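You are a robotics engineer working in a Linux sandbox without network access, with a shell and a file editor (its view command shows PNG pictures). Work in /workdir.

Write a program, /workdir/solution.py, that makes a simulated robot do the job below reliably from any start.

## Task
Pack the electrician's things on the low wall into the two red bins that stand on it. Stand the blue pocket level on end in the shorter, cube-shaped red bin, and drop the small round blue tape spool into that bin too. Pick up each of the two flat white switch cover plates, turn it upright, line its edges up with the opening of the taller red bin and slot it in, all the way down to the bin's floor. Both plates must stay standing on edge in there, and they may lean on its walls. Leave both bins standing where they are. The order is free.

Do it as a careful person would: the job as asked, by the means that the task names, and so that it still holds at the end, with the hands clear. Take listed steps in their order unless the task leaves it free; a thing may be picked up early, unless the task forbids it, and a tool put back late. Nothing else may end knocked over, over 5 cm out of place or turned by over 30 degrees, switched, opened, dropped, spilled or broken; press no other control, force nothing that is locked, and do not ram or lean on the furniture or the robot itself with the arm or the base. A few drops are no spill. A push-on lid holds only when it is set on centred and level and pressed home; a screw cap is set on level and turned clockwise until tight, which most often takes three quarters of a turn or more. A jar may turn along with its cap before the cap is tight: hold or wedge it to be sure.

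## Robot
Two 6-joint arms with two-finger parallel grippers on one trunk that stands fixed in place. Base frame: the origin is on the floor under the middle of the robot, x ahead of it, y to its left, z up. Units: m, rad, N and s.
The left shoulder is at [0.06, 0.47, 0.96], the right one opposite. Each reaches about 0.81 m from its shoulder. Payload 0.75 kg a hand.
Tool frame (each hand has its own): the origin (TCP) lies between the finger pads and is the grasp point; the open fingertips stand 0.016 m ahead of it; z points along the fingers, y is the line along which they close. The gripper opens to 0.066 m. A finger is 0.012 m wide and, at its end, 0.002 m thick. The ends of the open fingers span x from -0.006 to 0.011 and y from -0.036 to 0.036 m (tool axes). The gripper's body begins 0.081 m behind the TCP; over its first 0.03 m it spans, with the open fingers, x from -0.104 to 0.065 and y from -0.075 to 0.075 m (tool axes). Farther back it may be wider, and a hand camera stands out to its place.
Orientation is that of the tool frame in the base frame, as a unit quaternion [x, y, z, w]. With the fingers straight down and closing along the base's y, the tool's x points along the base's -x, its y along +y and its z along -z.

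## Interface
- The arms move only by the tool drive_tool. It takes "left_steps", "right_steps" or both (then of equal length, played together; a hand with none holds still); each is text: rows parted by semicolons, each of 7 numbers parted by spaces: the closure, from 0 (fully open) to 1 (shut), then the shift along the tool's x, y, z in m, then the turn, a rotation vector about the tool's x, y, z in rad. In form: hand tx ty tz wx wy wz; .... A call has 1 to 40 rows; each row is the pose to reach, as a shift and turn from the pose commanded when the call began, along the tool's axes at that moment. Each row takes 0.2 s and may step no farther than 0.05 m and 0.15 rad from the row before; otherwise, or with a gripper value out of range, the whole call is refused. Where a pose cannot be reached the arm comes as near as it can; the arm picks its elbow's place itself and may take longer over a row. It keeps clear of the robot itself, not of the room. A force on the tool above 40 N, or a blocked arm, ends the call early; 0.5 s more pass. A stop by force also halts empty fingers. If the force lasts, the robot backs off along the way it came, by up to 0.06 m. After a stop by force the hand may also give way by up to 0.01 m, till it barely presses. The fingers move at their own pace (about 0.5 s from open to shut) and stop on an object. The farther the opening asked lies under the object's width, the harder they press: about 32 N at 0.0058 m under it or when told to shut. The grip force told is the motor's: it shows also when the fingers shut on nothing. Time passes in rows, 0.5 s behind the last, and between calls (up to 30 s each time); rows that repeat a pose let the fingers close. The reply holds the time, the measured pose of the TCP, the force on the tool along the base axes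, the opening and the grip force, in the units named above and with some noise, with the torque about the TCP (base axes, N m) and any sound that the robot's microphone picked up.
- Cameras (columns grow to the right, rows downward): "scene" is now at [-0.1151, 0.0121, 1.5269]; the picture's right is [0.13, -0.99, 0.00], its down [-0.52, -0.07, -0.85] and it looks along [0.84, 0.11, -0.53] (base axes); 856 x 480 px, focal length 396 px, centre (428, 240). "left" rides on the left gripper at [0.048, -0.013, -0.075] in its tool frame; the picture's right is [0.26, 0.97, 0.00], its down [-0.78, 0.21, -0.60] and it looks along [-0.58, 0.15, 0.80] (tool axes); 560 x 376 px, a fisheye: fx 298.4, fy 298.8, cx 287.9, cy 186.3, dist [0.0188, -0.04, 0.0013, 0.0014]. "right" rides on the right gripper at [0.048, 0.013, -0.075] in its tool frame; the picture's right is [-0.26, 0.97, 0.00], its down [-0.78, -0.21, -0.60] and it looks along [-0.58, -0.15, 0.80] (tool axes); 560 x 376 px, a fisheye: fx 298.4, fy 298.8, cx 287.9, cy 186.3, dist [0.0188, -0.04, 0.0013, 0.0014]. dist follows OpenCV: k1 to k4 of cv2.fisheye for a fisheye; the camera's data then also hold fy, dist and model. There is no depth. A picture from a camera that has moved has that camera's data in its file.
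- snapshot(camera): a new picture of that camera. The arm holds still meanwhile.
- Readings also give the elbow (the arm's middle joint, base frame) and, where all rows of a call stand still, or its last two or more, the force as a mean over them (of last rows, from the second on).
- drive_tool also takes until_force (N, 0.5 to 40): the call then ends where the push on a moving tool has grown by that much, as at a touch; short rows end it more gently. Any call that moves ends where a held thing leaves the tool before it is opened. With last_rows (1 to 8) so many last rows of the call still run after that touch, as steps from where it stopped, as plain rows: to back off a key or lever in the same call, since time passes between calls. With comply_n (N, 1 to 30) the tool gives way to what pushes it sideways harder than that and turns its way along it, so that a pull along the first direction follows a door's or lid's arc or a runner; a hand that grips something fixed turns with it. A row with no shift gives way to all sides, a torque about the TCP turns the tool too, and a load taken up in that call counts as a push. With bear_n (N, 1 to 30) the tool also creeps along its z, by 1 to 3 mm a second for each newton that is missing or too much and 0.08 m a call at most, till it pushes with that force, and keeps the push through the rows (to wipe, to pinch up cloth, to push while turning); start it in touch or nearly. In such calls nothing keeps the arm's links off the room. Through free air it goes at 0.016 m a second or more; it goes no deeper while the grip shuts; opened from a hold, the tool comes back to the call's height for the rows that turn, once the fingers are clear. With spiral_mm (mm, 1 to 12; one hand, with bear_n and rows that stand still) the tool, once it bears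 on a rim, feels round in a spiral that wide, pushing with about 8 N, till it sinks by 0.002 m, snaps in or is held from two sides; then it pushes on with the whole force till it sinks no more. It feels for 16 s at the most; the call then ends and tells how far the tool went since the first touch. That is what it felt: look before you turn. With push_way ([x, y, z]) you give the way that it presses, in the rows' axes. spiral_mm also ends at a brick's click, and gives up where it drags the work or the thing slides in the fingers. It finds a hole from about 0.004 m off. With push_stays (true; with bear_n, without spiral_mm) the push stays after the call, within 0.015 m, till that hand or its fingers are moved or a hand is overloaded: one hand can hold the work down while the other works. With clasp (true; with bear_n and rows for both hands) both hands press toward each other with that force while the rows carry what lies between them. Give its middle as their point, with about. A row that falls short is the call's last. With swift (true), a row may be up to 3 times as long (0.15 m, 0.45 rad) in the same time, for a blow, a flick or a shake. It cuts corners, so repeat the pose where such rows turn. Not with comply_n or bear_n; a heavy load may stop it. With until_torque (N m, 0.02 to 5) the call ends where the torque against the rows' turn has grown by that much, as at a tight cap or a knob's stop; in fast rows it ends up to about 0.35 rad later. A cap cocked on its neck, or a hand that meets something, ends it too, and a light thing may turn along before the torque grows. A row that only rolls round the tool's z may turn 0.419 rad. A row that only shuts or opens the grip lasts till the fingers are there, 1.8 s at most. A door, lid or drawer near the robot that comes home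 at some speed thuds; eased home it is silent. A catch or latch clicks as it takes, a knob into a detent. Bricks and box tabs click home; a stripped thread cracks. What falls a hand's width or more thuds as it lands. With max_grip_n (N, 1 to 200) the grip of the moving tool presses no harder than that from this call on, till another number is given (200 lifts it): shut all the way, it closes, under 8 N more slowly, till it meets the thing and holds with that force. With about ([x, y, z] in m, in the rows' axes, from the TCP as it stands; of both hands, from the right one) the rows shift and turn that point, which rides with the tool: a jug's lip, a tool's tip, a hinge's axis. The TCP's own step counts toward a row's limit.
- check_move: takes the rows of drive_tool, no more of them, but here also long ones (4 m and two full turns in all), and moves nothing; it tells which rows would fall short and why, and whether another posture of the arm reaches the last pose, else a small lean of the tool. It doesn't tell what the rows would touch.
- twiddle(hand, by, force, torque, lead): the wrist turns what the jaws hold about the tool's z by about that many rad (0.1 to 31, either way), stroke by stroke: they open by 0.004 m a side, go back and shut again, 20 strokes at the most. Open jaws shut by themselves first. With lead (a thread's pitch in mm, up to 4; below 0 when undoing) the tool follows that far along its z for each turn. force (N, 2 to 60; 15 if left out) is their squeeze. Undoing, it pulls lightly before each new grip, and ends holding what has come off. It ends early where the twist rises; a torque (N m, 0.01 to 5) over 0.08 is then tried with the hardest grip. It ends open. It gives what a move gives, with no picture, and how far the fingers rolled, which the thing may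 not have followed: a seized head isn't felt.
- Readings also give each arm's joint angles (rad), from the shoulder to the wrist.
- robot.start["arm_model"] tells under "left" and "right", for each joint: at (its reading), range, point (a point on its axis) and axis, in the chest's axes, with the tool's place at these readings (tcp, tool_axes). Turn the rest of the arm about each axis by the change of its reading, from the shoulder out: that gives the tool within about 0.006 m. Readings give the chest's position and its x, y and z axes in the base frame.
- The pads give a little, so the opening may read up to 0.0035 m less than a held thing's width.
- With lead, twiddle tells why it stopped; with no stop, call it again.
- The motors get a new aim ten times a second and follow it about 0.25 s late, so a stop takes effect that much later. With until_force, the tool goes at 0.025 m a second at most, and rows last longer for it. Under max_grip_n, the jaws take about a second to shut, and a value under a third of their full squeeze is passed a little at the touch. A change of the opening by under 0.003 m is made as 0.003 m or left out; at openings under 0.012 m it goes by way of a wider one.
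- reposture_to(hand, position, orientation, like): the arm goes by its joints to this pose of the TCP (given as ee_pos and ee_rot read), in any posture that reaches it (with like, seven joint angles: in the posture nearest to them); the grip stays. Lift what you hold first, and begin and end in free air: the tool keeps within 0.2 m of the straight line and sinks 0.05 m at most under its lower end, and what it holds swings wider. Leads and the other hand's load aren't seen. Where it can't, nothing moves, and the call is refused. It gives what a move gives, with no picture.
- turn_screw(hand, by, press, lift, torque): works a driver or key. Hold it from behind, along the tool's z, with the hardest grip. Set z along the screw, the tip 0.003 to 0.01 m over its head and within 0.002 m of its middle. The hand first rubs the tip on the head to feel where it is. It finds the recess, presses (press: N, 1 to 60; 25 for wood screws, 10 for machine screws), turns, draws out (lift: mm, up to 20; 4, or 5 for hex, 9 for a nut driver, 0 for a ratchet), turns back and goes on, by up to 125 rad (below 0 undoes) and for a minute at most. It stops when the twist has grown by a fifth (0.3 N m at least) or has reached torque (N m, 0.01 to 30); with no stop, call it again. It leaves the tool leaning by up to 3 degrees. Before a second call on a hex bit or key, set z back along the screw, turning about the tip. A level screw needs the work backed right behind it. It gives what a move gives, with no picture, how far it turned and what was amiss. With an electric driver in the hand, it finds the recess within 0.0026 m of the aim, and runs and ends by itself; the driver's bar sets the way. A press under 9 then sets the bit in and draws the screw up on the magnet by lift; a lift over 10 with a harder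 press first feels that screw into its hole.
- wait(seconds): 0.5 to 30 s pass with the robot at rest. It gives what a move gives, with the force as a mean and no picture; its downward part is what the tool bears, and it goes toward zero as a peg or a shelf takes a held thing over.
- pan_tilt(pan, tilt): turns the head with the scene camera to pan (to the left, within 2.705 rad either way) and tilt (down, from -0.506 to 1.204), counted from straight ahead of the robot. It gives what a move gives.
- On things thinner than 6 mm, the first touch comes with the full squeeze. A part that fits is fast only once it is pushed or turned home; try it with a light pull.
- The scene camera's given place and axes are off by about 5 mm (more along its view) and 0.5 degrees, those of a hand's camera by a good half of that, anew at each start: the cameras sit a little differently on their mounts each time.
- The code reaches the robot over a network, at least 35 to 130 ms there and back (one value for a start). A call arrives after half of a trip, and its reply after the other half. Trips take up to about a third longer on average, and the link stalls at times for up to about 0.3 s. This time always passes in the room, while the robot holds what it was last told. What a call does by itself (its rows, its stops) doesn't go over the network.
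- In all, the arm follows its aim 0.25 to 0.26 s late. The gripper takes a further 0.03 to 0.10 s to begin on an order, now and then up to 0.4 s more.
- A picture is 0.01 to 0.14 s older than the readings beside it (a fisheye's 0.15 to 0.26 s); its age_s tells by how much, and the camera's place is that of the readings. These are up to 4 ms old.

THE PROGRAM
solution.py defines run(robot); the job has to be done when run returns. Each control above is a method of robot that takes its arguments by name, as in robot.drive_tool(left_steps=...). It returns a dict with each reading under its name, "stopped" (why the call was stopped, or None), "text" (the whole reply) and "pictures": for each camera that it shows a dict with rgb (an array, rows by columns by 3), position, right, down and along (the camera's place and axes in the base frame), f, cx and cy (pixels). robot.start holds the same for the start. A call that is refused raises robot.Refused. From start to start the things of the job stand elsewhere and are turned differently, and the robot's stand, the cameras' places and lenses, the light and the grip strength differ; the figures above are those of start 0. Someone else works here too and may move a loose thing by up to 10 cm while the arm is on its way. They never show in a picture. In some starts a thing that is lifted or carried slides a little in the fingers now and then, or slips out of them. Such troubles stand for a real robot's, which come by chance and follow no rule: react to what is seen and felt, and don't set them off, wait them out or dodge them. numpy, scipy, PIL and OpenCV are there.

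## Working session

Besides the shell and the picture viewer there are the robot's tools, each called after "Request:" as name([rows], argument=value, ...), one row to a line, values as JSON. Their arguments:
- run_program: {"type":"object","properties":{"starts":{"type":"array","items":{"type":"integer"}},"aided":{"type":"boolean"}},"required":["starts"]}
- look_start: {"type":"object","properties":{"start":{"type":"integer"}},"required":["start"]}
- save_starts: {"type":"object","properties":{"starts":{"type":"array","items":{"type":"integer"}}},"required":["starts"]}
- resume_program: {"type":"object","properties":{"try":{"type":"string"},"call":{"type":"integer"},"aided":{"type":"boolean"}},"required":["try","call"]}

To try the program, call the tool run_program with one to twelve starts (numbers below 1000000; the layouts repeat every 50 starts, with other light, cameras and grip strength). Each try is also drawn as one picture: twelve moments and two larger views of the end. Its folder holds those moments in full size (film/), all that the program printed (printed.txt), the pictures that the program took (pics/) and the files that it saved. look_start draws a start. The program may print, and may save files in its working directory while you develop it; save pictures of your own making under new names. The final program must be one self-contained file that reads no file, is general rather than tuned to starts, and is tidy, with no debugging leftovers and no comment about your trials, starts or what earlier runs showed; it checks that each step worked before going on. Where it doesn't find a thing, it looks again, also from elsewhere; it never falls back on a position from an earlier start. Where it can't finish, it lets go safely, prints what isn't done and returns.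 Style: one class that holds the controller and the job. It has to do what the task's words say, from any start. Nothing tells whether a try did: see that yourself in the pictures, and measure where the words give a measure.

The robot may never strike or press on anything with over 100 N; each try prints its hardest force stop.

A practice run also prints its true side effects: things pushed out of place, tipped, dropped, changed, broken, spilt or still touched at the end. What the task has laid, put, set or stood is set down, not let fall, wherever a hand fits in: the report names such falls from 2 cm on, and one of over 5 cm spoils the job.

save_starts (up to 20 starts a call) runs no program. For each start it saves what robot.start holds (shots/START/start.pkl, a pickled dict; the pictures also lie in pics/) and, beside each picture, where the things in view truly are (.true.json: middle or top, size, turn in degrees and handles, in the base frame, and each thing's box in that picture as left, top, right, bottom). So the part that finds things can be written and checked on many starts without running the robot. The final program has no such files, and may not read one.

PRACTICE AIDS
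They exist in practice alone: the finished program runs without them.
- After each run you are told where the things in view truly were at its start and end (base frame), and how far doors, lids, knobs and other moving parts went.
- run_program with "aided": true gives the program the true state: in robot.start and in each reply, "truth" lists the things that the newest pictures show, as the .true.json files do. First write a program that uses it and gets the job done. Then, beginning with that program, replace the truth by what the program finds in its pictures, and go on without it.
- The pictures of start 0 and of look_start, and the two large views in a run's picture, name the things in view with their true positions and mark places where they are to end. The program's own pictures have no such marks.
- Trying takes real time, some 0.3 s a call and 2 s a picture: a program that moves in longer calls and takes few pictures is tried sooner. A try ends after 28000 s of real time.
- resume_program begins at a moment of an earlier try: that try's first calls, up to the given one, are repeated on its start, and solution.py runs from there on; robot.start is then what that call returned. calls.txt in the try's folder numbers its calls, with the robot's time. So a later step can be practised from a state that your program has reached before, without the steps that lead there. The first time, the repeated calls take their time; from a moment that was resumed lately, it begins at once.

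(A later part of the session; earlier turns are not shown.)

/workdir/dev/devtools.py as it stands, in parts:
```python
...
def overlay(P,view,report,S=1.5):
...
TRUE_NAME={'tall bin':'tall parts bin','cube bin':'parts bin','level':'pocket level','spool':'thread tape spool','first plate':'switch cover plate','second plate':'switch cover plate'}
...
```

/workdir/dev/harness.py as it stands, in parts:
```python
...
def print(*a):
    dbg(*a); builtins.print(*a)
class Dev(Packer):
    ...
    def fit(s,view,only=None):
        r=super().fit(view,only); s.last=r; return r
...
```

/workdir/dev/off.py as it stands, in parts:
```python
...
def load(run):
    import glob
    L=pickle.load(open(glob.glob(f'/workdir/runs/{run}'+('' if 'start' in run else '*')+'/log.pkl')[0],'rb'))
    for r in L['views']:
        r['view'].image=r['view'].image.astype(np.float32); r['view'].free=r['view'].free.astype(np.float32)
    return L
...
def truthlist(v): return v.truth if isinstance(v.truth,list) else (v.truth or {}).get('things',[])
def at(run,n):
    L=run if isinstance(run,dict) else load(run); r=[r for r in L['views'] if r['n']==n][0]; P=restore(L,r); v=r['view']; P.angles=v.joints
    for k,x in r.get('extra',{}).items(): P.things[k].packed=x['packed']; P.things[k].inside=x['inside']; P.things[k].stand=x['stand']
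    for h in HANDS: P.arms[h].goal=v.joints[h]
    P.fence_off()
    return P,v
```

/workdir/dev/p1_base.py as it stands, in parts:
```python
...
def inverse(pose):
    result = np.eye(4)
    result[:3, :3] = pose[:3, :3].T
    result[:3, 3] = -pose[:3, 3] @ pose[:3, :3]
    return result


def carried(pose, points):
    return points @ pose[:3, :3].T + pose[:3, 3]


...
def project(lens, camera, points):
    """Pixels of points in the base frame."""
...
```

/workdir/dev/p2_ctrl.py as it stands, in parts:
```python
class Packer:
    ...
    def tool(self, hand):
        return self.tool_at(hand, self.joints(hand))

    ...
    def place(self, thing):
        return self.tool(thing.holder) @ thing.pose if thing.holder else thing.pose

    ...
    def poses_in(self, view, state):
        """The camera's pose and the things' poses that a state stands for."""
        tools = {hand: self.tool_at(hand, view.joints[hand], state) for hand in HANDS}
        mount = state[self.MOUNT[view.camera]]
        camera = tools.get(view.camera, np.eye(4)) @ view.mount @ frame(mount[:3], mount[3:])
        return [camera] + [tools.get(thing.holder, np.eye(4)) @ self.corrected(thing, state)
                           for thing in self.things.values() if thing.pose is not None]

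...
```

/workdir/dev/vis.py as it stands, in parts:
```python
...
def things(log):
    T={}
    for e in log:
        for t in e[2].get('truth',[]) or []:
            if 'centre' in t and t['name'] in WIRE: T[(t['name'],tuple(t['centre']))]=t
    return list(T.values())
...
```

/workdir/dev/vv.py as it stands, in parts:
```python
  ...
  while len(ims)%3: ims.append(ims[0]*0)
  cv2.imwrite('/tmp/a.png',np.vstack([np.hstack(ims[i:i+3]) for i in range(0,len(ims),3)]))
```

Request:
run_program(starts=[150,151,152,153,154,155,156,157,158,159,160,161], aided=true)

```text
start 150: the program ran to its end; ended at 406 s after 337 calls; force stops 0; side effects: none; picture: runs/035_start150/film.png
truly, at the start (base frame, m): pocket level middle [0.59, 0.247, 0.883], turned 66.0 degrees; thread tape spool middle [0.554, -0.022, 0.878], turned -22.0 degrees; switch cover plate middle [0.565, -0.328, 0.875], turned 13.0 degrees; switch cover plate middle [0.56, -0.447, 0.875], turned -90.0 degrees; tall parts bin middle [0.572, -0.14, 0.939], turned 105.0 degrees
truly, at the end (base frame, m): pocket level middle [0.597, 0.397, 0.961], turned 140.0 degrees; parts bin top [0.57, 0.42, 0.876], turned -90.0 degrees; thread tape spool middle [0.558, 0.431, 0.882], turned -13.0 degrees; switch cover plate middle [0.572, -0.142, 0.933], turned 64.0 degrees; tall parts bin top [0.572, -0.14, 0.876], turned 105.0 degrees; switch cover plate middle [0.569, -0.128, 0.933], turned 111.0 degrees; bottle cap middle [0.575, -0.691, 1.162], turned -90.0 degrees; steel water bottle middle [0.575, -0.691, 0.997], turned -90.0 degrees; sealed wire nut pack middle [0.564, -0.576, 0.906], turned -100.0 degrees; shed door key middle [0.531, 0.619, 0.873], turned to -0.0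 degrees (shut -22.0, open 22.0); key bunch middle [0.57, 0.557, 0.879], turned -90.0 degrees; parts bin middle [0.57, 0.42, 0.919], turned -90.0 degrees; side door key middle [0.57, 0.639, 0.873], turned to 0.0 degrees (shut -22.0, open 22.0)
truly, parts that move: shed door key turns from -22 (shut) to 22 (open) degrees: -0 at the start, -0 to -0 on the way, -0 at the end; side door key turns from -22 (shut) to 22 (open) degrees: 0 at the start, 0 to 0 on the way, 0 at the end; front door key turns from -22 (shut) to 22 (open) degrees: 0 at the start, 0 to 0 on the way, 0 at the end
calls 337 pictures 71 real 418 s sim 406.4

start 151: the program ran to its end; ended at 517 s after 431 calls; force stops 0; side effects: switch cover is still touched; picture: runs/035_start151/film.png
truly, at the start (base frame, m): pocket level middle [0.556, 0.208, 0.883], turned -120.0 degrees; thread tape spool middle [0.59, -0.067, 0.878], turned 108.0 degrees; switch cover plate middle [0.557, -0.317, 0.875], turned -178.0 degrees; switch cover plate middle [0.56, -0.447, 0.875], turned -90.0 degrees; tall parts bin middle [0.573, -0.187, 0.939], turned 114.0 degrees
truly, at the end (base frame, m): pocket level middle [0.586, 0.388, 0.961], turned -22.0 degrees; parts bin top [0.555, 0.406, 0.876], turned 11.0 degrees; thread tape spool middle [0.556, 0.405, 0.897], turned -59.0 degrees; switch cover plate middle [0.572, -0.184, 0.933], turned -162.0 degrees; tall parts bin top [0.572, -0.185, 0.876], turned 114.0 degrees; switch cover plate middle [0.483, -0.225, 1.579], turned 18.0 degrees; shed door key middle [0.531, 0.619, 0.873], turned to -0.0 degrees (shut -22.0, open 22.0); parts bin middle [0.555, 0.406, 0.919], turned 11.0 degrees; key bunch middle [0.57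, 0.557, 0.879], turned -90.0 degrees; side door key middle [0.57, 0.639, 0.873], turned to 0.0 degrees (shut -22.0, open 22.0)
truly, parts that move: shed door key turns from -22 (shut) to 22 (open) degrees: -0 at the start, -0 to -0 on the way, -0 at the end; side door key turns from -22 (shut) to 22 (open) degrees: 0 at the start, 0 to 0 on the way, 0 at the end; front door key turns from -22 (shut) to 22 (open) degrees: 0 at the start, 0 to 0 on the way, 0 at the end
Setback: the spool isn't where it was
Setback: the right hand finds no way to reach the tall bin
Setback: the right hand finds no way to reach the first plate
Setback: the right hand finds no way to reach the first plate
Setback: the right hand finds no way to reach the first plate
Setback: the right hand finds no way to reach the first plate
Setback: the right hand finds no way to reach the first plate
Setback: the right hand finds no way to reach the first plate
Setback: the right hand finds no way to reach the first plate
Setback: the right hand finds no way to reach the first plate
Setback: the right hand finds no way to reach the first plate
Setback: the right hand finds no way to reach the first plate
Setback: the right hand finds no way to reach the first plate
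Setback: the right hand finds no way to reach the first plate
Setback: the right hand finds no way to reach the first plate
Setback: the right hand finds no way to reach the first plate
Setback: the right hand finds no way to reach the first plate
Setback: the right hand finds no way to reach the first plate
Setback: the right hand finds no way to reach the first plate
Setback: the right hand finds no way to reach the first plate
Not done: the first plate isn't packed.
calls 431 pictures 90 real 518 s sim 517.0

start 152: the program ran to its end; ended at 382 s after 321 calls; force stops 0; side effects: none; picture: runs/035_start152/film.png
truly, at the start (base frame, m): pocket level middle [0.589, 0.236, 0.883], turned -106.0 degrees; thread tape spool middle [0.569, 0.048, 0.878], turned 177.0 degrees; switch cover plate middle [0.55, -0.33, 0.875], turned -90.0 degrees; switch cover plate middle [0.56, -0.447, 0.875], turned -90.0 degrees; tall parts bin middle [0.561, -0.18, 0.939], turned -25.0 degrees; parts bin middle [0.57, 0.42, 0.919], turned -90.0 degrees
truly, at the end (base frame, m): pocket level middle [0.598, 0.396, 0.961], turned -41.0 degrees; parts bin top [0.571, 0.42, 0.876], turned -90.0 degrees; thread tape spool middle [0.56, 0.429, 0.882], turned 179.0 degrees; switch cover plate middle [0.558, -0.18, 0.933], turned 104.0 degrees; tall parts bin top [0.561, -0.18, 0.876], turned -26.0 degrees; switch cover plate middle [0.553, -0.189, 0.933], turned 58.0 degrees; bottle cap middle [0.575, -0.69, 1.162], turned -90.0 degrees; steel water bottle middle [0.575, -0.69, 0.997], turned -90.0 degrees; sealed wire nut pack middle [0.564, -0.576, 0.906], turned -100.0 degrees; shed door key middle [0.531, 0.619, 0.873], turned to -0.0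 degrees (shut -22.0, open 22.0); parts bin middle [0.571, 0.42, 0.919], turned -90.0 degrees; key bunch middle [0.57, 0.557, 0.879], turned -90.0 degrees; side door key middle [0.57, 0.639, 0.873], turned to 0.0 degrees (shut -22.0, open 22.0)
truly, parts that move: shed door key turns from -22 (shut) to 22 (open) degrees: -0 at the start, -0 to -0 on the way, -0 at the end; side door key turns from -22 (shut) to 22 (open) degrees: 0 at the start, 0 to 0 on the way, 0 at the end; front door key turns from -22 (shut) to 22 (open) degrees: 0 at the start, 0 to 0 on the way, 0 at the end
calls 321 pictures 67 real 396 s sim 381.5

start 153: the program ran to its end; ended at 365 s after 307 calls; force stops 0; side effects: none; picture: runs/035_start153/film.png
truly, at the start (base frame, m): pocket level middle [0.576, 0.231, 0.883], turned 65.0 degrees; thread tape spool middle [0.541, 0.019, 0.878], turned 45.0 degrees; switch cover plate middle [0.591, -0.273, 0.875], turned -80.0 degrees; tall parts bin top [0.556, -0.091, 0.876], turned 22.0 degrees; switch cover plate middle [0.56, -0.416, 0.875], turned -144.0 degrees; tall parts bin middle [0.556, -0.091, 0.939], turned 22.0 degrees; shed door key middle [0.531, 0.619, 0.873], turned to -0.0 degrees (shut -22.0, open 22.0); side door key middle [0.57, 0.639, 0.873], turned to 0.0 degrees (shut -22.0, open 22.0); key bunch middle [0.57, 0.557, 0.879], turned -90.0 degrees
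truly, at the end (base frame, m): pocket level middle [0.598, 0.394, 0.961], turned 163.0 degrees; parts bin top [0.569, 0.413, 0.876], turned 9.0 degrees; thread tape spool middle [0.552, 0.424, 0.882], turned 49.0 degrees; switch cover plate middle [0.552, -0.094, 0.933], turned -83.0 degrees; tall parts bin top [0.555, -0.091, 0.876], turned 22.0 degrees; switch cover plate middle [0.551, -0.078, 0.933], turned 108.0 degrees; bottle cap middle [0.575, -0.691, 1.162], turned -90.0 degrees; steel water bottle middle [0.575, -0.691, 0.997], turned -90.0 degrees; sealed wire nut pack middle [0.564, -0.576, 0.906], turned -100.0 degrees; shed door key middle [0.531, 0.619, 0.873], turned to -0.0 degrees (shut -22.0, open 22.0); key bunch middle [0.57, 0.557, 0.879], turned -90.0 degrees; parts bin middle [0.569, 0.413, 0.919], turned 9.0 degrees; side door key middle [0.57, 0.639, 0.873], turned to 0.0 degrees (shut -22.0, open 22.0)
truly, parts that move: shed door key turns from -22 (shut) to 22 (open) degrees: -0 at the start, -0 to -0 on the way, -0 at the end; side door key turns from -22 (shut) to 22 (open) degrees: 0 at the start, 0 to 0 on the way, 0 at the end; front door key turns from -22 (shut) to 22 (open) degrees: 0 at the start, 0 to 0 on the way, 0 at the end
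Setback: the cube bin isn't where it was
calls 307 pictures 62 real 362 s sim 364.8

start 154: the program ran to its end; ended at 422 s after 342 calls; force stops 0; side effects: none; picture: runs/035_start154/film.png
truly, at the start (base frame, m): pocket level middle [0.59, 0.138, 0.883], turned 106.0 degrees; thread tape spool middle [0.598, -0.091, 0.878], turned -3.0 degrees; switch cover plate middle [0.55, -0.38, 0.875], turned -90.0 degrees; switch cover plate middle [0.56, -0.497, 0.875], turned -90.0 degrees; tall parts bin middle [0.57, -0.25, 0.939], turned -90.0 degrees
truly, at the end (base frame, m): pocket level middle [0.595, 0.359, 0.961], turned 14.0 degrees; parts bin top [0.562, 0.372, 0.876], turned 15.0 degrees; thread tape spool middle [0.544, 0.378, 0.882], turned 45.0 degrees; switch cover plate middle [0.568, -0.253, 0.933], turned 155.0 degrees; tall parts bin top [0.57, -0.25, 0.876], turned -90.0 degrees; switch cover plate middle [0.582, -0.253, 0.933], turned -4.0 degrees; bottle cap middle [0.575, -0.741, 1.162], turned -90.0 degrees; shed door key middle [0.531, 0.569, 0.873], turned to -0.0 degrees (shut -22.0, open 22.0); sealed wire nut pack middle [0.564, -0.626, 0.906], turned -100.0 degrees; steel water bottle middle [0.575, -0.741, 0.997], turned -90.0 degrees; key bunch middle [0.57, 0.507, 0.879], turned -90.0 degrees; side door key middle [0.57, 0.589, 0.873], turned to 0.0 degrees (shut -22.0, open 22.0); parts bin middle [0.562, 0.372, 0.919], turned 15.0 degrees; front door key middle [0.609, 0.569, 0.873], turned to 0.0 degrees (shut -22.0, open 22.0)
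truly, parts that move: shed door key turns from -22 (shut) to 22 (open) degrees: -0 at the start, -0 to -0 on the way, -0 at the end; side door key turns from -22 (shut) to 22 (open) degrees: 0 at the start, 0 to 0 on the way, 0 at the end; front door key turns from -22 (shut) to 22 (open) degrees: 0 at the start, 0 to 0 on the way, 0 at the end
calls 342 pictures 75 real 430 s sim 422.2

start 155: the program ran to its end; ended at 406 s after 327 calls; force stops 0; side effects: none; picture: runs/035_start155/film.png
truly, at the start (base frame, m): pocket level middle [0.57, 0.271, 0.883], turned -86.0 degrees; thread tape spool middle [0.562, 0.087, 0.878], turned 61.0 degrees; switch cover plate middle [0.576, -0.325, 0.875], turned 169.0 degrees; switch cover plate middle [0.56, -0.447, 0.875], turned -90.0 degrees; bottle cap middle [0.575, -0.69, 1.162], turned -90.0 degrees; sealed wire nut pack middle [0.564, -0.576, 0.906], turned -100.0 degrees; steel water bottle middle [0.575, -0.69, 0.997], turned -90.0 degrees; shed door key middle [0.531, 0.619, 0.873], turned to -0.0 degrees (shut -22.0, open 22.0); side door key middle [0.57, 0.639, 0.873], turned to 0.0 degrees (shut -22.0, open 22.0); key bunch middle [0.57, 0.557, 0.879], turned -90.0 degrees
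truly, at the end (base frame, m): pocket level middle [0.591, 0.395, 0.961], turned -104.0 degrees; parts bin top [0.57, 0.421, 0.876], turned -90.0 degrees; thread tape spool middle [0.557, 0.437, 0.882], turned 50.0 degrees; switch cover plate middle [0.574, -0.123, 0.933], turned -52.0 degrees; tall parts bin top [0.573, -0.122, 0.876], turned -64.0 degrees; switch cover plate middle [0.569, -0.111, 0.933], turned -63.0 degrees; bottle cap middle [0.575, -0.69, 1.162], turned -90.0 degrees; steel water bottle middle [0.575, -0.69, 0.997], turned -90.0 degrees; sealed wire nut pack middle [0.564, -0.576, 0.906], turned -100.0 degrees; shed door key middle [0.531, 0.619, 0.873], turned to -0.0 degrees (shut -22.0, open 22.0); parts bin middle [0.57, 0.421, 0.919], turned -90.0 degrees; key bunch middle [0.57, 0.557, 0.879], turned -90.0 degrees; side door key middle [0.57, 0.639, 0.873], turned to 0.0 degrees (shut -22.0, open 22.0)
truly, parts that move: shed door key turns from -22 (shut) to 22 (open) degrees: -0 at the start, -0 to -0 on the way, -0 at the end; side door key turns from -22 (shut) to 22 (open) degrees: 0 at the start, 0 to 0 on the way, 0 at the end; front door key turns from -22 (shut) to 22 (open) degrees: 0 at the start, 0 to 0 on the way, 0 at the end
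calls 327 pictures 65 real 407 s sim 406.1

start 156: the program ran to its end; ended at 384 s after 315 calls; force stops 0; side effects: none; picture: runs/035_start156/film.png
truly, at the start (base frame, m): pocket level middle [0.58, 0.259, 0.883], turned -92.0 degrees; thread tape spool middle [0.552, 0.081, 0.878], turned -26.0 degrees; switch cover plate middle [0.562, -0.302, 0.875], turned -1.0 degrees; switch cover plate middle [0.56, -0.447, 0.875], turned -90.0 degrees; tall parts bin middle [0.555, -0.097, 0.939], turned -111.0 degrees; shed door key middle [0.531, 0.619, 0.873], turned to -0.0 degrees (shut -22.0, open 22.0); side door key middle [0.57, 0.639, 0.873], turned to 0.0 degrees (shut -22.0, open 22.0); key bunch middle [0.57, 0.557, 0.879], turned -90.0 degrees
truly, at the end (base frame, m): pocket level middle [0.598, 0.452, 0.961], turned 47.0 degrees; parts bin top [0.575, 0.427, 0.876], turned 84.0 degrees; thread tape spool middle [0.564, 0.417, 0.882], turned 52.0 degrees; switch cover plate middle [0.553, -0.098, 0.933], turned 159.0 degrees; tall parts bin top [0.555, -0.097, 0.876], turned -111.0 degrees; switch cover plate middle [0.565, -0.101, 0.933], turned 159.0 degrees; bottle cap middle [0.575, -0.69, 1.162], turned -90.0 degrees; steel water bottle middle [0.575, -0.69, 0.997], turned -90.0 degrees; shed door key middle [0.531, 0.619, 0.873], turned to -0.0 degrees (shut -22.0, open 22.0); sealed wire nut pack middle [0.565, -0.576, 0.906], turned -101.0 degrees; parts bin middle [0.575, 0.427, 0.919], turned 84.0 degrees; key bunch middle [0.57, 0.557, 0.879], turned -90.0 degrees; side door key middle [0.57, 0.639, 0.873], turned to 0.0 degrees (shut -22.0, open 22.0); front door key middle [0.609, 0.619, 0.873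], turned to 0.0 degrees (shut -22.0, open 22.0)
truly, parts that move: shed door key turns from -22 (shut) to 22 (open) degrees: -0 at the start, -0 to -0 on the way, -0 at the end; side door key turns from -22 (shut) to 22 (open) degrees: 0 at the start, 0 to 0 on the way, 0 at the end; front door key turns from -22 (shut) to 22 (open) degrees: 0 at the start, 0 to 0 on the way, 0 at the end
Setback: the left arm was stopped: stopped in row 6 (left hand): the held thing left the tool; the commanded pose is now the measured one
calls 315 pictures 70 real 373 s sim 383.5

start 157: the program ran to its end; ended at 466 s after 395 calls; force stops 0; side effects: none; picture: runs/035_start157/film.png
truly, at the start (base frame, m): pocket level middle [0.557, 0.135, 0.883], turned 55.0 degrees; thread tape spool middle [0.547, -0.023, 0.878], turned 6.0 degrees; switch cover plate middle [0.55, -0.33, 0.875], turned -90.0 degrees; switch cover plate middle [0.56, -0.447, 0.875], turned -90.0 degrees; tall parts bin middle [0.552, -0.171, 0.939], turned -82.0 degrees
truly, at the end (base frame, m): pocket level middle [0.606, 0.422, 0.961], turned 167.0 degrees; parts bin top [0.569, 0.437, 0.876], turned 109.0 degrees; thread tape spool middle [0.554, 0.442, 0.882], turned 33.0 degrees; switch cover plate middle [0.548, -0.171, 0.933], turned 10.0 degrees; tall parts bin top [0.552, -0.171, 0.876], turned -82.0 degrees; switch cover plate middle [0.578, -0.172, 0.932], turned -173.0 degrees; bottle cap middle [0.575, -0.691, 1.162], turned -90.0 degrees; steel water bottle middle [0.575, -0.691, 0.997], turned -90.0 degrees; sealed wire nut pack middle [0.564, -0.576, 0.906], turned -100.0 degrees; shed door key middle [0.531, 0.619, 0.873], turned to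 -0.0 degrees (shut -22.0, open 22.0); parts bin middle [0.569, 0.437, 0.919], turned 109.0 degrees; key bunch middle [0.57, 0.557, 0.879], turned -90.0 degrees; side door key middle [0.57, 0.639, 0.873], turned to 0.0 degrees (shut -22.0, open 22.0)
truly, parts that move: shed door key turns from -22 (shut) to 22 (open) degrees: -0 at the start, -0 to -0 on the way, -0 at the end; side door key turns from -22 (shut) to 22 (open) degrees: 0 at the start, 0 to 0 on the way, 0 at the end; front door key turns from -22 (shut) to 22 (open) degrees: 0 at the start, 0 to 0 on the way, 0 at the end
Setback: the first plate isn't where it was
Setback: the first plate has turned in the fingers
calls 395 pictures 89 real 471 s sim 465.5

start 158: the program ran to its end; ended at 375 s after 290 calls; force stops 0; side effects: none; picture: runs/035_start158/film.png
truly, at the start (base frame, m): pocket level middle [0.575, 0.28, 0.883], turned 72.0 degrees; thread tape spool middle [0.599, 0.097, 0.878], turned -99.0 degrees; switch cover plate middle [0.568, -0.215, 0.875], turned 48.0 degrees; switch cover plate middle [0.56, -0.397, 0.875], turned -90.0 degrees; tall parts bin middle [0.561, -0.069, 0.939], turned -19.0 degrees; parts bin middle [0.558, 0.443, 0.919], turned -87.0 degrees
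truly, at the end (base frame, m): pocket level middle [0.586, 0.423, 0.961], turned 137.0 degrees; parts bin top [0.558, 0.443, 0.876], turned -87.0 degrees; thread tape spool middle [0.546, 0.452, 0.882], turned -97.0 degrees; switch cover plate middle [0.557, -0.075, 0.933], turned 78.0 degrees; tall parts bin top [0.562, -0.069, 0.876], turned -19.0 degrees; switch cover plate middle [0.563, -0.049, 0.931], turned -109.0 degrees; bottle cap middle [0.575, -0.641, 1.162], turned -90.0 degrees; steel water bottle middle [0.575, -0.641, 0.997], turned -90.0 degrees; parts bin middle [0.558, 0.443, 0.919], turned -87.0 degrees; sealed wire nut pack middle [0.564, -0.526, 0.906], turned -100.0 degrees; shed door key middle [0.531, 0.669, 0.873], turned to -0.0 degrees (shut -22.0, open 22.0); key bunch middle [0.57, 0.607, 0.879], turned -90.0 degrees; side door key middle [0.57, 0.689, 0.873], turned to 0.0 degrees (shut -22.0, open 22.0)
truly, parts that move: shed door key turns from -22 (shut) to 22 (open) degrees: -0 at the start, -0 to -0 on the way, -0 at the end; side door key turns from -22 (shut) to 22 (open) degrees: 0 at the start, 0 to 0 on the way, 0 at the end; front door key turns from -22 (shut) to 22 (open) degrees: 0 at the start, 0 to 0 on the way, 0 at the end
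calls 290 pictures 61 real 386 s sim 374.9

start 159: the program ran to its end; ended at 332 s after 291 calls; force stops 0; side effects: none; picture: runs/035_start159/film.png
truly, at the start (base frame, m): pocket level middle [0.589, 0.232, 0.883], turned -78.0 degrees; thread tape spool middle [0.545, -0.028, 0.878], turned 140.0 degrees; switch cover plate middle [0.559, -0.284, 0.875], turned -126.0 degrees; switch cover plate middle [0.568, -0.424, 0.875], turned -19.0 degrees; tall parts bin middle [0.572, -0.144, 0.939], turned -19.0 degrees; shed door key middle [0.531, 0.619, 0.873], turned to -0.0 degrees (shut -22.0, open 22.0); side door key middle [0.57, 0.639, 0.873], turned to 0.0 degrees (shut -22.0, open 22.0); key bunch middle [0.57, 0.557, 0.879], turned -90.0 degrees
truly, at the end (base frame, m): pocket level middle [0.61, 0.448, 0.961], turned -156.0 degrees; parts bin top [0.582, 0.431, 0.876], turned 82.0 degrees; thread tape spool middle [0.575, 0.416, 0.882], turned 171.0 degrees; switch cover plate middle [0.573, -0.145, 0.933], turned -21.0 degrees; switch cover plate middle [0.567, -0.156, 0.933], turned -123.0 degrees; bottle cap middle [0.575, -0.69, 1.162], turned -90.0 degrees; steel water bottle middle [0.575, -0.69, 0.997], turned -90.0 degrees; sealed wire nut pack middle [0.564, -0.576, 0.906], turned -100.0 degrees; shed door key middle [0.531, 0.619, 0.873], turned to -0.0 degrees (shut -22.0, open 22.0); key bunch middle [0.57, 0.557, 0.879], turned -90.0 degrees; parts bin middle [0.582, 0.431, 0.919], turned 82.0 degrees; side door key middle [0.57, 0.639, 0.873], turned to 0.0 degrees (shut -22.0, open 22.0)
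truly, parts that move: shed door key turns from -22 (shut) to 22 (open) degrees: -0 at the start, -0 to -0 on the way, -0 at the end; side door key turns from -22 (shut) to 22 (open) degrees: 0 at the start, 0 to 0 on the way, 0 at the end; front door key turns from -22 (shut) to 22 (open) degrees: 0 at the start, 0 to 0 on the way, 0 at the end
calls 291 pictures 59 real 377 s sim 331.7

start 160: the program ran to its end; ended at 512 s after 406 calls; force stops 0; side effects: none; picture: runs/035_start160/film.png
truly, at the start (base frame, m): pocket level middle [0.586, 0.26, 0.883], turned -78.0 degrees; thread tape spool middle [0.55, 0.095, 0.878], turned -77.0 degrees; switch cover plate middle [0.559, -0.317, 0.875], turned 148.0 degrees; switch cover plate middle [0.56, -0.447, 0.875], turned -90.0 degrees; tall parts bin middle [0.579, -0.154, 0.939], turned -94.0 degrees; shed door key middle [0.531, 0.619, 0.873], turned to -0.0 degrees (shut -22.0, open 22.0); side door key middle [0.57, 0.639, 0.873], turned to 0.0 degrees (shut -22.0, open 22.0); key bunch middle [0.57, 0.557, 0.879], turned -90.0 degrees
truly, at the end (base frame, m): pocket level middle [0.606, 0.421, 0.961], turned 133.0 degrees; parts bin top [0.577, 0.44, 0.876], turned -170.0 degrees; thread tape spool middle [0.559, 0.453, 0.882], turned -73.0 degrees; switch cover plate middle [0.578, -0.154, 0.933], turned -3.0 degrees; tall parts bin top [0.579, -0.154, 0.876], turned -94.0 degrees; switch cover plate middle [0.594, -0.154, 0.933], turned -7.0 degrees; bottle cap middle [0.575, -0.69, 1.162], turned -90.0 degrees; steel water bottle middle [0.575, -0.69, 0.997], turned -90.0 degrees; sealed wire nut pack middle [0.564, -0.576, 0.906], turned -100.0 degrees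; shed door key middle [0.531, 0.619, 0.873], turned to -0.0 degrees (shut -22.0, open 22.0); parts bin middle [0.577, 0.44, 0.919], turned -170.0 degrees; key bunch middle [0.57, 0.557, 0.879], turned -90.0 degrees; side door key middle [0.57, 0.639, 0.873], turned to 0.0 degrees (shut -22.0, open 22.0)
truly, parts that move: shed door key turns from -22 (shut) to 22 (open) degrees: -0 at the start, -0 to -0 on the way, -0 at the end; side door key turns from -22 (shut) to 22 (open) degrees: 0 at the start, 0 to 0 on the way, 0 at the end; front door key turns from -22 (shut) to 22 (open) degrees: 0 at the start, 0 to 0 on the way, 0 at the end
Setback: the left arm was stopped: stopped in row 5 (left hand): the held thing left the tool; the commanded pose is now the measured one
Setback: the right hand finds no way to reach the tall bin
Setback: the first plate can't be slotted in as it is held
calls 406 pictures 87 real 512 s sim 511.6

start 161: the program ran to its end; ended at 418 s after 342 calls; force stops 0; side effects: none; picture: runs/035_start161/film.png
truly, at the start (base frame, m): pocket level middle [0.575, 0.204, 0.883], turned 60.0 degrees; thread tape spool middle [0.577, 0.033, 0.878], turned 3.0 degrees; switch cover plate middle [0.55, -0.33, 0.875], turned -90.0 degrees; switch cover plate middle [0.56, -0.447, 0.875], turned -90.0 degrees; tall parts bin middle [0.58, -0.07, 0.939], turned -102.0 degrees; parts bin middle [0.557, 0.433, 0.919], turned -16.0 degrees
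truly, at the end (base frame, m): pocket level middle [0.585, 0.452, 0.961], turned -130.0 degrees; parts bin top [0.558, 0.433, 0.876], turned -17.0 degrees; thread tape spool middle [0.548, 0.426, 0.882], turned 70.0 degrees; switch cover plate middle [0.577, -0.069, 0.933], turned 92.0 degrees; tall parts bin top [0.58, -0.07, 0.876], turned -102.0 degrees; switch cover plate middle [0.568, -0.07, 0.933], turned -18.0 degrees; bottle cap middle [0.575, -0.69, 1.162], turned -90.0 degrees; steel water bottle middle [0.575, -0.69, 0.997], turned -90.0 degrees; sealed wire nut pack middle [0.564, -0.576, 0.906], turned -100.0 degrees; shed door key middle [0.531, 0.619, 0.873], turned to -0.0 degrees (shut -22.0, open 22.0); parts bin middle [0.558, 0.433, 0.919], turned -17.0 degrees; key bunch middle [0.57, 0.557, 0.879], turned -90.0 degrees; side door key middle [0.57, 0.639, 0.873], turned to 0.0 degrees (shut -22.0, open 22.0)
truly, parts that move: shed door key turns from -22 (shut) to 22 (open) degrees: -0 at the start, -0 to -0 on the way, -0 at the end; side door key turns from -22 (shut) to 22 (open) degrees: 0 at the start, 0 to 0 on the way, 0 at the end; front door key turns from -22 (shut) to 22 (open) degrees: 0 at the start, 0 to 0 on the way, 0 at the end
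calls 342 pictures 81 real 447 s sim 418.3
```

```bash
cd /workdir/dev; grep -n "" ../runs/035_start151/debug.txt | sed -n '108,175p' | cut -c1-230; echo; grep -n -B14 -A22 "no way to reach the tall" ../runs/035_start160/debug.txt | cut -c1-230
```

```text
108:  PLAN first plate 0.3s ('cl 0.0118', array([ 0.08,  0.48,  1.3 ,  0.02,  1.38, -0.79]), '', '', '')
109: v56 c267 right sur 0 tall 0.98/32 (-3,-3,1,-1°); firs 0.95/115 (-6,-2,-0,-0°);
110: v57 c270 right sur 0 tall 0.96/23 (-3,-3,1,-1°); firs 0.96/112 (-6,-2,-0,-0°);
111: v58 c273 right sur 4 tall 0.93/17 (-3,-3,1,-1°); firs 0.91/110 (-6,-2,-0,-0°);
112: v59 c277 right sur 2 tall 0.95/71 (-3,-3,1,-1°); firs 0.98/119 (-6,-3,-0,-1°);
113:   STROKE press 6 turned 29 short 0
114:  PLAN first plate 0.0s ('cl 0.0090', array([-0.37,  0.45,  2.46, -0.97, -1.41,  1.75]), '', '', '')
115:   c278 gap 0.036 -> 0.0357
116: v60 c286 right sur 4 wall 0.41/16;
117: v61 c288 scene sur 2 wall 0.99/35; tall 0.78/54 (-4,-2,1,-1°); cube 0.81/42 (-6,-3,0,-0°); leve 0.92/22 (-4,-1,-1,54°); firs 0.69/21 (-7,-2,-0,-1°);
118: v62 c291 scene sur 1 wall 0.99/36; tall 0.73/54 (-4,-2,1,-1°); cube 0.81/42 (-6,-3,0,-0°); leve 0.92/22 (-4,-1,-1,54°); firs 0.82/19 (-7,-2,-0,-1°);
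119: v63 c294 scene sur 0 wall 0.99/35; tall 0.77/54 (-4,-2,1,-1°); cube 0.81/42 (-6,-3,0,-0°); leve 0.92/22 (-4,-1,-1,55°); firs 0.77/16 (-6,-2,-0,-1°);
120:   c295 gap 0.000 -> 0.0043
121: v64 c298 scene sur 1 wall 0.99/35; tall 0.75/54 (-5,-1,1,-1°); cube 0.81/42 (-6,-3,0,-0°); leve 0.92/22 (-4,-1,-1,55°); firs 0.95/17 (-6,-2,-1,-0°);
122:   ROUTE [(531, -432, 912), (537, -426, 923), (542, -420, 934), (548, -414, 944), (553, -408, 955), (558, -402, 966), (564, -396, 976)]
123:   ROUTE [(564, -396, 976), (564, -396, 977), (564, -396, 976), (564, -396, 977), (564, -396, 976)]
124:   SHOWN v66 0.80/0.75/12
125:   ROUTE [(564, -396, 976), (564, -396, 977), (564, -396, 977), (564, -396, 977), (564, -396, 976)]
126:   SHOWN v67 0.93/0.91/15
127:   ROUTE [(564, -396, 976), (564, -396, 977), (564, -396, 976), (564, -396, 976), (564, -396, 976)]
128:   SHOWN v68 0.14/0.14/14
129:  PLAN tall bin 1.3s ('cl 0.0059', array([0.23, 0.39, 1.04, 0.91, 1.49, 1.31]), array([176.,  12.]), 'drop 26', 'hold 45')
130:   ROUTE [(564, -396, 976), (555, -379, 1082), (546, -291, 1114), (538, -204, 1122), (529, -204, 1087)]
131:   RECONSIDER v69 first plate 0.51/0.37/30 True moved 36 mm 43°
132: v69 c332 right sur 2 wall 0.91/6; firs 0.76/40 (-19,18,6,62°);
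133:   RECONSIDER v70 first plate 0.14/0.13/23 True moved 21 mm 34°
134: v70 c334 scene sur 1 wall 0.99/43; tall 0.81/47 (-5,-1,1,-1°); cube 0.81/42 (-6,-3,0,-0°); leve 0.88/22 (-4,-1,-1,56°); firs 0.93/20 (-12,-0,7,14°);
135:  PLAN tall bin 0.7s ('cl 0.0043', array([0.25, 0.51, 0.83, 0.78, 1.58, 1.48]), array([176.,  14.]), 'drop 38', 'hold 40')
136:   ROUTE [(517, -196, 1100), (535, -200, 1085)]
137:   RECONSIDER v71 first plate 0.44/0.32/36 True moved 31 mm 45°
138: v71 c337 right sur 0 tall 0.01/6 (-5,-1,1,-1°); firs 0.96/29 (-6,-26,25,-68°);
139: v72 c339 scene sur 0 wall 0.99/41; tall 0.74/54 (-5,-2,1,-0°); cube 0.82/42 (-6,-3,0,-0°); leve 0.90/22 (-4,-1,-1,56°); firs 0.07/8 (-6,-27,26,-68°);
140:  PLAN tall bin 0.7s None
141:Setback: the right hand finds no way to reach the tall bin
142: v73 c344 scene sur 0 wall 0.99/41; tall 0.74/54 (-5,-2,1,-0°); cube 0.82/42 (-6,-3,0,-0°); leve 0.91/22 (-4,-1,-1,57°); firs 0.00/9 (-5,-26,26,-67°);
143:  PLAN first plate 0.3s None
144:Setback: the right hand finds no way to reach the first plate
145: v74 c349 scene sur 0 wall 0.99/41; tall 0.72/54 (-5,-2,1,-0°); cube 0.80/42 (-6,-2,0,-0°); leve 0.70/22 (-4,-4,-1,-11°); firs 0.08/7 (-7,-28,25,-66°);
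146:  PLAN first plate 0.2s None
147:Setback: the right hand finds no way to reach the first plate
148: v75 c354 scene sur 0 wall 0.99/42; tall 0.73/54 (-5,-2,1,-0°); cube 0.80/42 (-6,-2,1,-0°); leve 0.70/22 (-4,-4,-1,-11°); firs 0.04/8 (-8,-28,23,-64°);
149:  PLAN first plate 0.2s None
150:Setback: the right hand finds no way to reach the first plate
151: v76 c359 scene sur 0 wall 0.99/42; tall 0.72/54 (-5,-2,1,-0°); cube 0.80/42 (-6,-2,1,-0°); leve 0.70/22 (-4,-4,-1,-11°); firs 0.02/8 (-10,-29,21,-61°);
152:  PLAN first plate 0.2s None
153:Setback: the right hand finds no way to reach the first plate
154: v77 c364 scene sur 0 wall 0.99/43; tall 0.73/54 (-5,-2,1,-0°); cube 0.80/42 (-6,-2,1,-0°); leve 0.70/22 (-4,-4,-1,-11°);
155:  PLAN first plate 0.2s None
156:Setback: the right hand finds no way to reach the first plate
157: v78 c369 scene sur 0 wall 0.99/43; tall 0.74/54 (-5,-2,1,-0°); cube 0.81/42 (-6,-2,1,-0°); leve 0.70/22 (-4,-4,-1,-11°);
158:  PLAN first plate 0.2s None
159:Setback: the right hand finds no way to reach the first plate
160: v79 c374 scene sur 0 wall 0.99/43; tall 0.75/54 (-5,-2,1,0°); cube 0.80/42 (-6,-2,1,-0°); leve 0.69/22 (-4,-4,-1,-11°);
161:  PLAN first plate 0.2s None
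162:Setback: the right hand finds no way to reach the first plate
163: v80 c379 scene sur 0 wall 0.99/43; tall 0.74/54 (-5,-2,1,0°); cube 0.81/42 (-6,-2,1,-0°); leve 0.70/22 (-4,-4,-1,-11°);
164:  PLAN first plate 0.2s None
165:Setback: the right hand finds no way to reach the first plate
166: v81 c384 scene sur 0 wall 0.99/43; tall 0.74/54 (-5,-2,1,0°); cube 0.80/43 (-6,-2,1,-0°); leve 0.71/22 (-4,-4,-1,-11°);
167:  PLAN first plate 0.2s None
168:Setback: the right hand finds no way to reach the first plate
169: v82 c389 scene sur 0 wall 0.99/43; tall 0.75/54 (-5,-2,1,0°); cube 0.80/43 (-6,-2,1,-0°); leve 0.70/22 (-4,-4,-1,-11°);
170:  PLAN first plate 0.2s None
171:Setback: the right hand finds no way to reach the first plate
172: v83 c394 scene sur 0 wall 0.99/43; tall 0.75/55 (-5,-2,1,0°); cube 0.80/43 (-6,-2,1,-0°); leve 0.70/22 (-4,-4,-1,-11°);
173:  PLAN first plate 0.2s None
174:Setback: the right hand finds no way to reach the first plate
175: v84 c399 scene sur 0 wall 0.99/43; tall 0.74/55; cube 0.81/43 (-6,-2,1,-0°); leve 0.71/22 (-4,-4,-1,-11°);

120-   c285 gap 0.000 -> 0.0045
121- v67 c288 scene sur 0 wall 0.99/32; tall 0.87/52 (5,0,1,1°); cube 0.93/39 (5,4,0,-1°); leve 0.90/21 (7,5,-0,80°); firs 0.97/14 (3,-2,1,-0°);
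122-   ROUTE [(543, -430, 909), (549, -418, 937), (554, -407, 948), (559, -396, 957), (564, -385, 964), (569, -374, 971), (574, -363, 976)]
123-   ROUTE [(574, -363, 976), (574, -363, 976), (574, -363, 977), (574, -363, 976), (574, -363, 976)]
124-   SHOWN v69 0.99/0.99/19
125-   ROUTE [(574, -363, 976), (574, -363, 976), (574, -363, 976), (574, -363, 977), (574, -363, 976)]
126-   SHOWN v70 0.96/0.96/23
127- v70 c308 scene sur 0 wall 0.99/44; tall 0.84/52 (5,0,1,1°); cube 0.91/39 (5,4,0,-1°); leve 0.92/21 (7,5,-0,81°); firs 0.97/23 (2,-2,-0,-1°);
128-  PLAN tall bin 0.4s ('cl 0.0036', array([0.45, 0.14, 1.38, 0.51, 0.86, 1.94]), array([-7., 18.]), 'drop 16', 'hold 24')
129-   ROUTE [(578, -342, 974), (568, -326, 1056), (558, -246, 1084), (549, -165, 1097), (539, -165, 1087)]
130- v71 c316 right sur 0 wall 0.99/17; tall 0.94/9 (5,0,1,1°); firs 0.00/9 (0,1,11,-2°);
131-   RECONSIDER v72 first plate 0.59/0.28/20 True moved 14 mm 1°
132- v72 c318 scene sur 0 wall 0.99/44; tall 0.85/42 (5,0,1,1°); cube 0.94/39 (5,4,0,-1°); leve 0.94/21 (7,5,-0,81°); firs 0.98/21 (5,-1,-2,-2°);
133-  PLAN tall bin 0.2s None
134:Setback: the right hand finds no way to reach the tall bin
135- v73 c323 scene sur 1 wall 0.99/44; tall 0.83/46 (5,0,1,1°); cube 0.94/39 (5,4,0,-1°); leve 0.92/21 (7,5,-0,81°); firs 0.97/22 (5,-1,-2,-2°);
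136-  PLAN first plate 0.3s ('cl 0.0200', array([ 0.4 ,  0.43,  2.47,  0.83, -1.41, -1.76]), '', '', '')
137-   ROUTE [(543, -168, 1097), (544, -168, 1094), (544, -192, 1085), (544, -251, 1071), (545, -311, 1051), (545, -371, 1025), (545, -431, 994), (546, -431, 957), (546, -431, 914)]
138- v74 c334 right sur 1 wall 0.99/14;
139-   release right at [ 0.4776 -0.4506  0.8757] err [-0.4 -0.3  1. ] 0.2° F [-6.1, -1.5, 9.7] gap 0.0045
140-   c337 gap 0.030 -> 0.0294
141- v75 c340 right sur 5 tall 0.94/28 (5,0,1,1°);
142-Setback: the first plate can't be slotted in as it is held
143- v76 c349 scene sur 1 wall 0.99/42; tall 0.86/52; cube 0.91/36 (4,4,0,-1°); leve 0.52/22 (8,1,-0,24°); firs 0.68/29 (5,-2,-0,1°);
144-  PLAN first plate 0.0s ('cl 0.0098', array([-0.47,  0.47,  2.34, -1.27, -1.47,  1.87]), '', '', '')
145-   c350 gap 0.036 -> 0.0355
146- v77 c357 right sur 0 wall 0.76/13;
147- v78 c359 scene sur 0 wall 0.99/36; tall 0.88/52 (5,0,1,1°); cube 0.93/36 (5,4,0,-1°); leve 0.50/23 (8,1,-0,24°); firs 0.73/23 (5,-2,-0,1°);
148- v79 c362 scene sur 0 wall 0.99/37; tall 0.89/52 (5,0,1,1°); cube 0.90/36 (5,4,0,-1°); leve 0.55/23 (8,1,-0,24°); firs 0.89/19 (5,-2,-0,1°);
149- v80 c365 scene sur 0 wall 0.99/37; tall 0.88/52 (5,-0,1,1°); cube 0.89/36 (5,4,0,-1°); leve 0.53/22 (8,1,-0,24°); firs 0.97/15 (5,-2,-0,1°);
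150-   c366 gap 0.000 -> 0.0045
151- v81 c369 scene sur 0 wall 0.99/36; tall 0.87/52 (5,-0,1,1°); cube 0.90/37 (5,4,0,-1°); leve 0.56/22 (8,1,-0,24°); firs 0.98/16 (4,-1,1,1°);
152-   ROUTE [(542, -438, 910), (547, -438, 912), (553, -434, 917), (558, -416, 927), (563, -399, 940), (569, -381, 956), (574, -364, 976)]
153- v82 c377 right sur 3 tall 0.94/83 (5,-0,1,1°); firs 0.99/11 (4,-0,1,2°);
154-  PLAN tall bin 0.6s ('cl 0.0066', array([0.31, 0.49, 0.91, 0.83, 1.18, 1.8 ]), array([ -4., -12.]), 'drop 26', 'hold 46')
155-   ROUTE [(574, -365, 973), (577, -347, 1054), (581, -256, 1082), (585, -164, 1095), (589, -164, 1085)]
156- v83 c384 right sur 0 firs 1.00/11 (3,1,2,3°);
```

View /workdir/runs/035_start151/film.png

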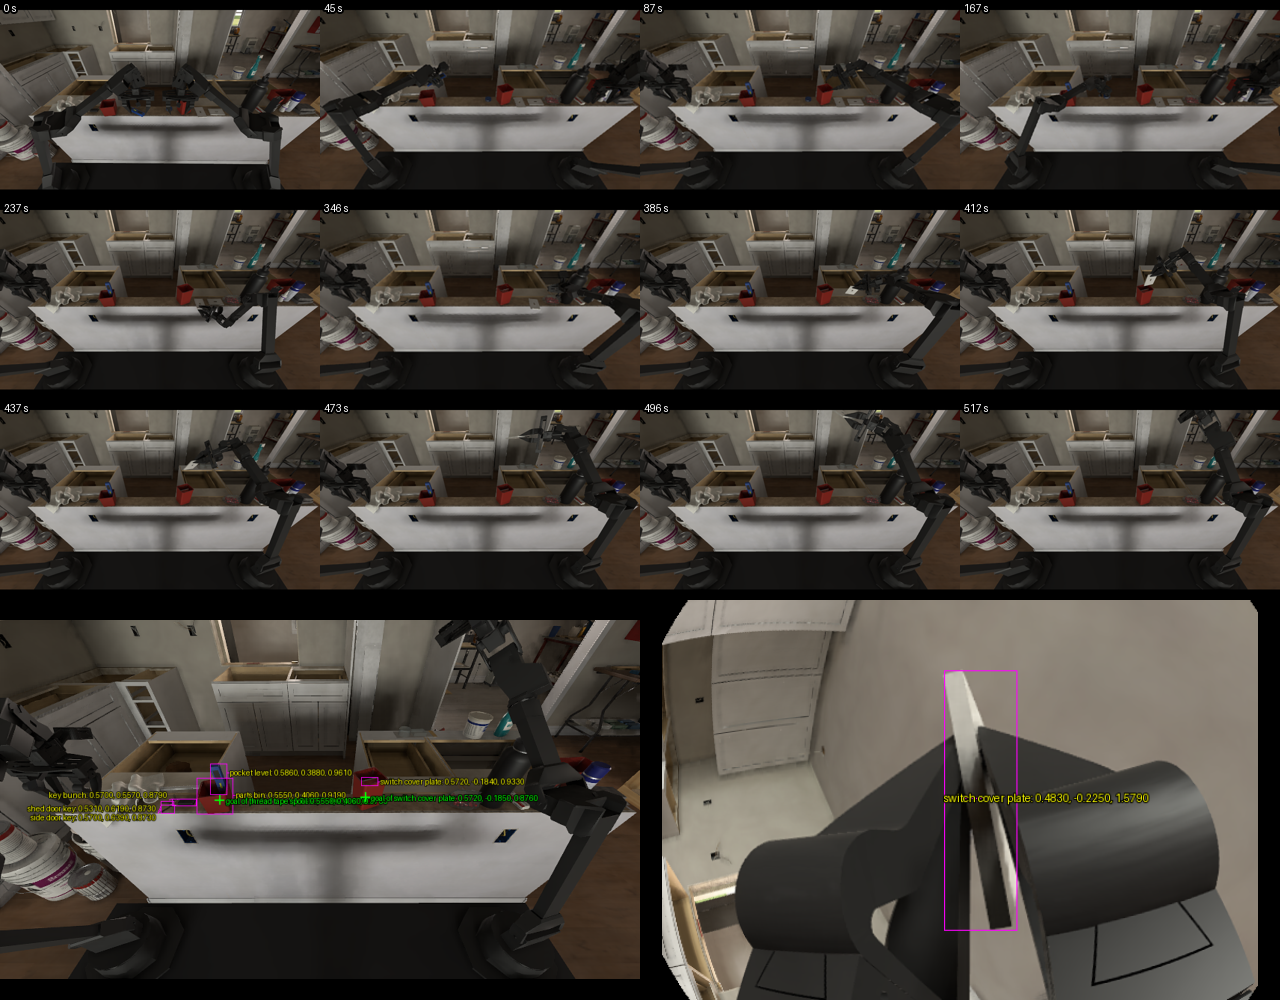

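```bash
cd /workdir/dev; cat > t55.py <<'E'
exec(open('off.py').read())
import glob
run=sys.argv[1]; L=load(run); ims=[]
for n in map(int,sys.argv[2].split(',')):
    P,v=at(L,n); r=P.fit(v); im=overlay(P,v,r.report,1.3)
    t=[t for t in P.things.values() if t.holder]
    if v.camera=='scene' and t:
        cam=P.poses_in(v,P.state)[0]; c=project(v.lens,cam,P.place(t[0])[None,:3,3])[0]
        raw=np.clip(v.image*1.25,0,255).astype(np.uint8)[...,::-1].copy(); x0,y0=int(c[0])-70,int(c[1])-55
        im=cv2.resize(raw[max(0,y0):y0+94,x0:x0+140],None,fx=4,fy=4,interpolation=cv2.INTER_CUBIC)
        for u in _PX.get(t[0].name,[]): cv2.circle(im,tuple(int(a) for a in (u+.5-[x0,max(0,y0)])*4),1,(0,255,0),-1)
    im=cv2.resize(im,(560,376)); cv2.putText(im,str(n),(5,20),0,.7,(0,255,255),2); ims.append(im)
    if t:
        T=t[0].pose; tr=[k for k in truthlist(v) if k['name']==TRUE_NAME[t[0].name] and 'centre' in k]
        tr=min(tr,key=lambda k:np.linalg.norm(k['centre']-P.place(t[0])[:3,3])) if tr else None
        print(n,v.camera,'est in hand',T[:3,3]*1e3,'true centre in hand',tr and carried(inverse(P.tool(t[0].holder)),np.array(tr['centre']))*1e3,{k:(round(q.match,2),round(q.worst,2),q.shown) for k,q in r.report.items() if k==t[0].name})
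while len(ims)%3: ims.append(ims[0]*0)
cv2.imwrite('/tmp/a.png',np.vstack([np.hstack(ims[i:i+3]) for i in range(0,len(ims),3)]))
E
python3 t55.py 035_start151 64,65,66,67,68,69,70,71,72
```

```text
64 scene est in hand [-42.93   0.    29.17] true centre in hand [-45.19   1.25  35.95] {'first plate': (np.float64(0.96), np.float64(0.95), 17)}
65 right est in hand [-43.48   0.46  29.96] true centre in hand [-37.54   7.59  30.17] {'first plate': (np.float64(0.61), np.float64(0.26), 17)}
66 scene est in hand [-43.48   0.46  29.96] true centre in hand [-30.82   8.62  33.28] {'first plate': (np.float64(0.0), np.float64(0.0), 12)}
67 scene est in hand [-43.48   0.46  29.96] true centre in hand [-36.61   9.36  30.93] {'first plate': (np.float64(0.93), np.float64(0.91), 15)}
68 scene est in hand [-43.48   0.46  29.96] true centre in hand [-27.04   4.45  33.2 ] {'first plate': (0.0, 0.0, 0)}
69 right est in hand [-43.48   0.46  29.96] true centre in hand [-35.37   5.26  31.7 ] {'first plate': (np.float64(0.49), np.float64(0.33), 29)}
70 scene est in hand [-12.7   -3.62  42.03] true centre in hand [-35.39   4.98  31.93] {'first plate': (np.float64(0.14), np.float64(0.13), 23)}
71 right est in hand [-25.11  -2.52  27.56] true centre in hand [-35.91   3.44  32.24] {'first plate': (np.float64(0.39), np.float64(0.26), 36)}
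72 scene est in hand [-33.94  -2.37  -4.39] true centre in hand [-35.49   3.5   32.97] {'first plate': (np.float64(0.14), np.float64(0.07), 8)}
```

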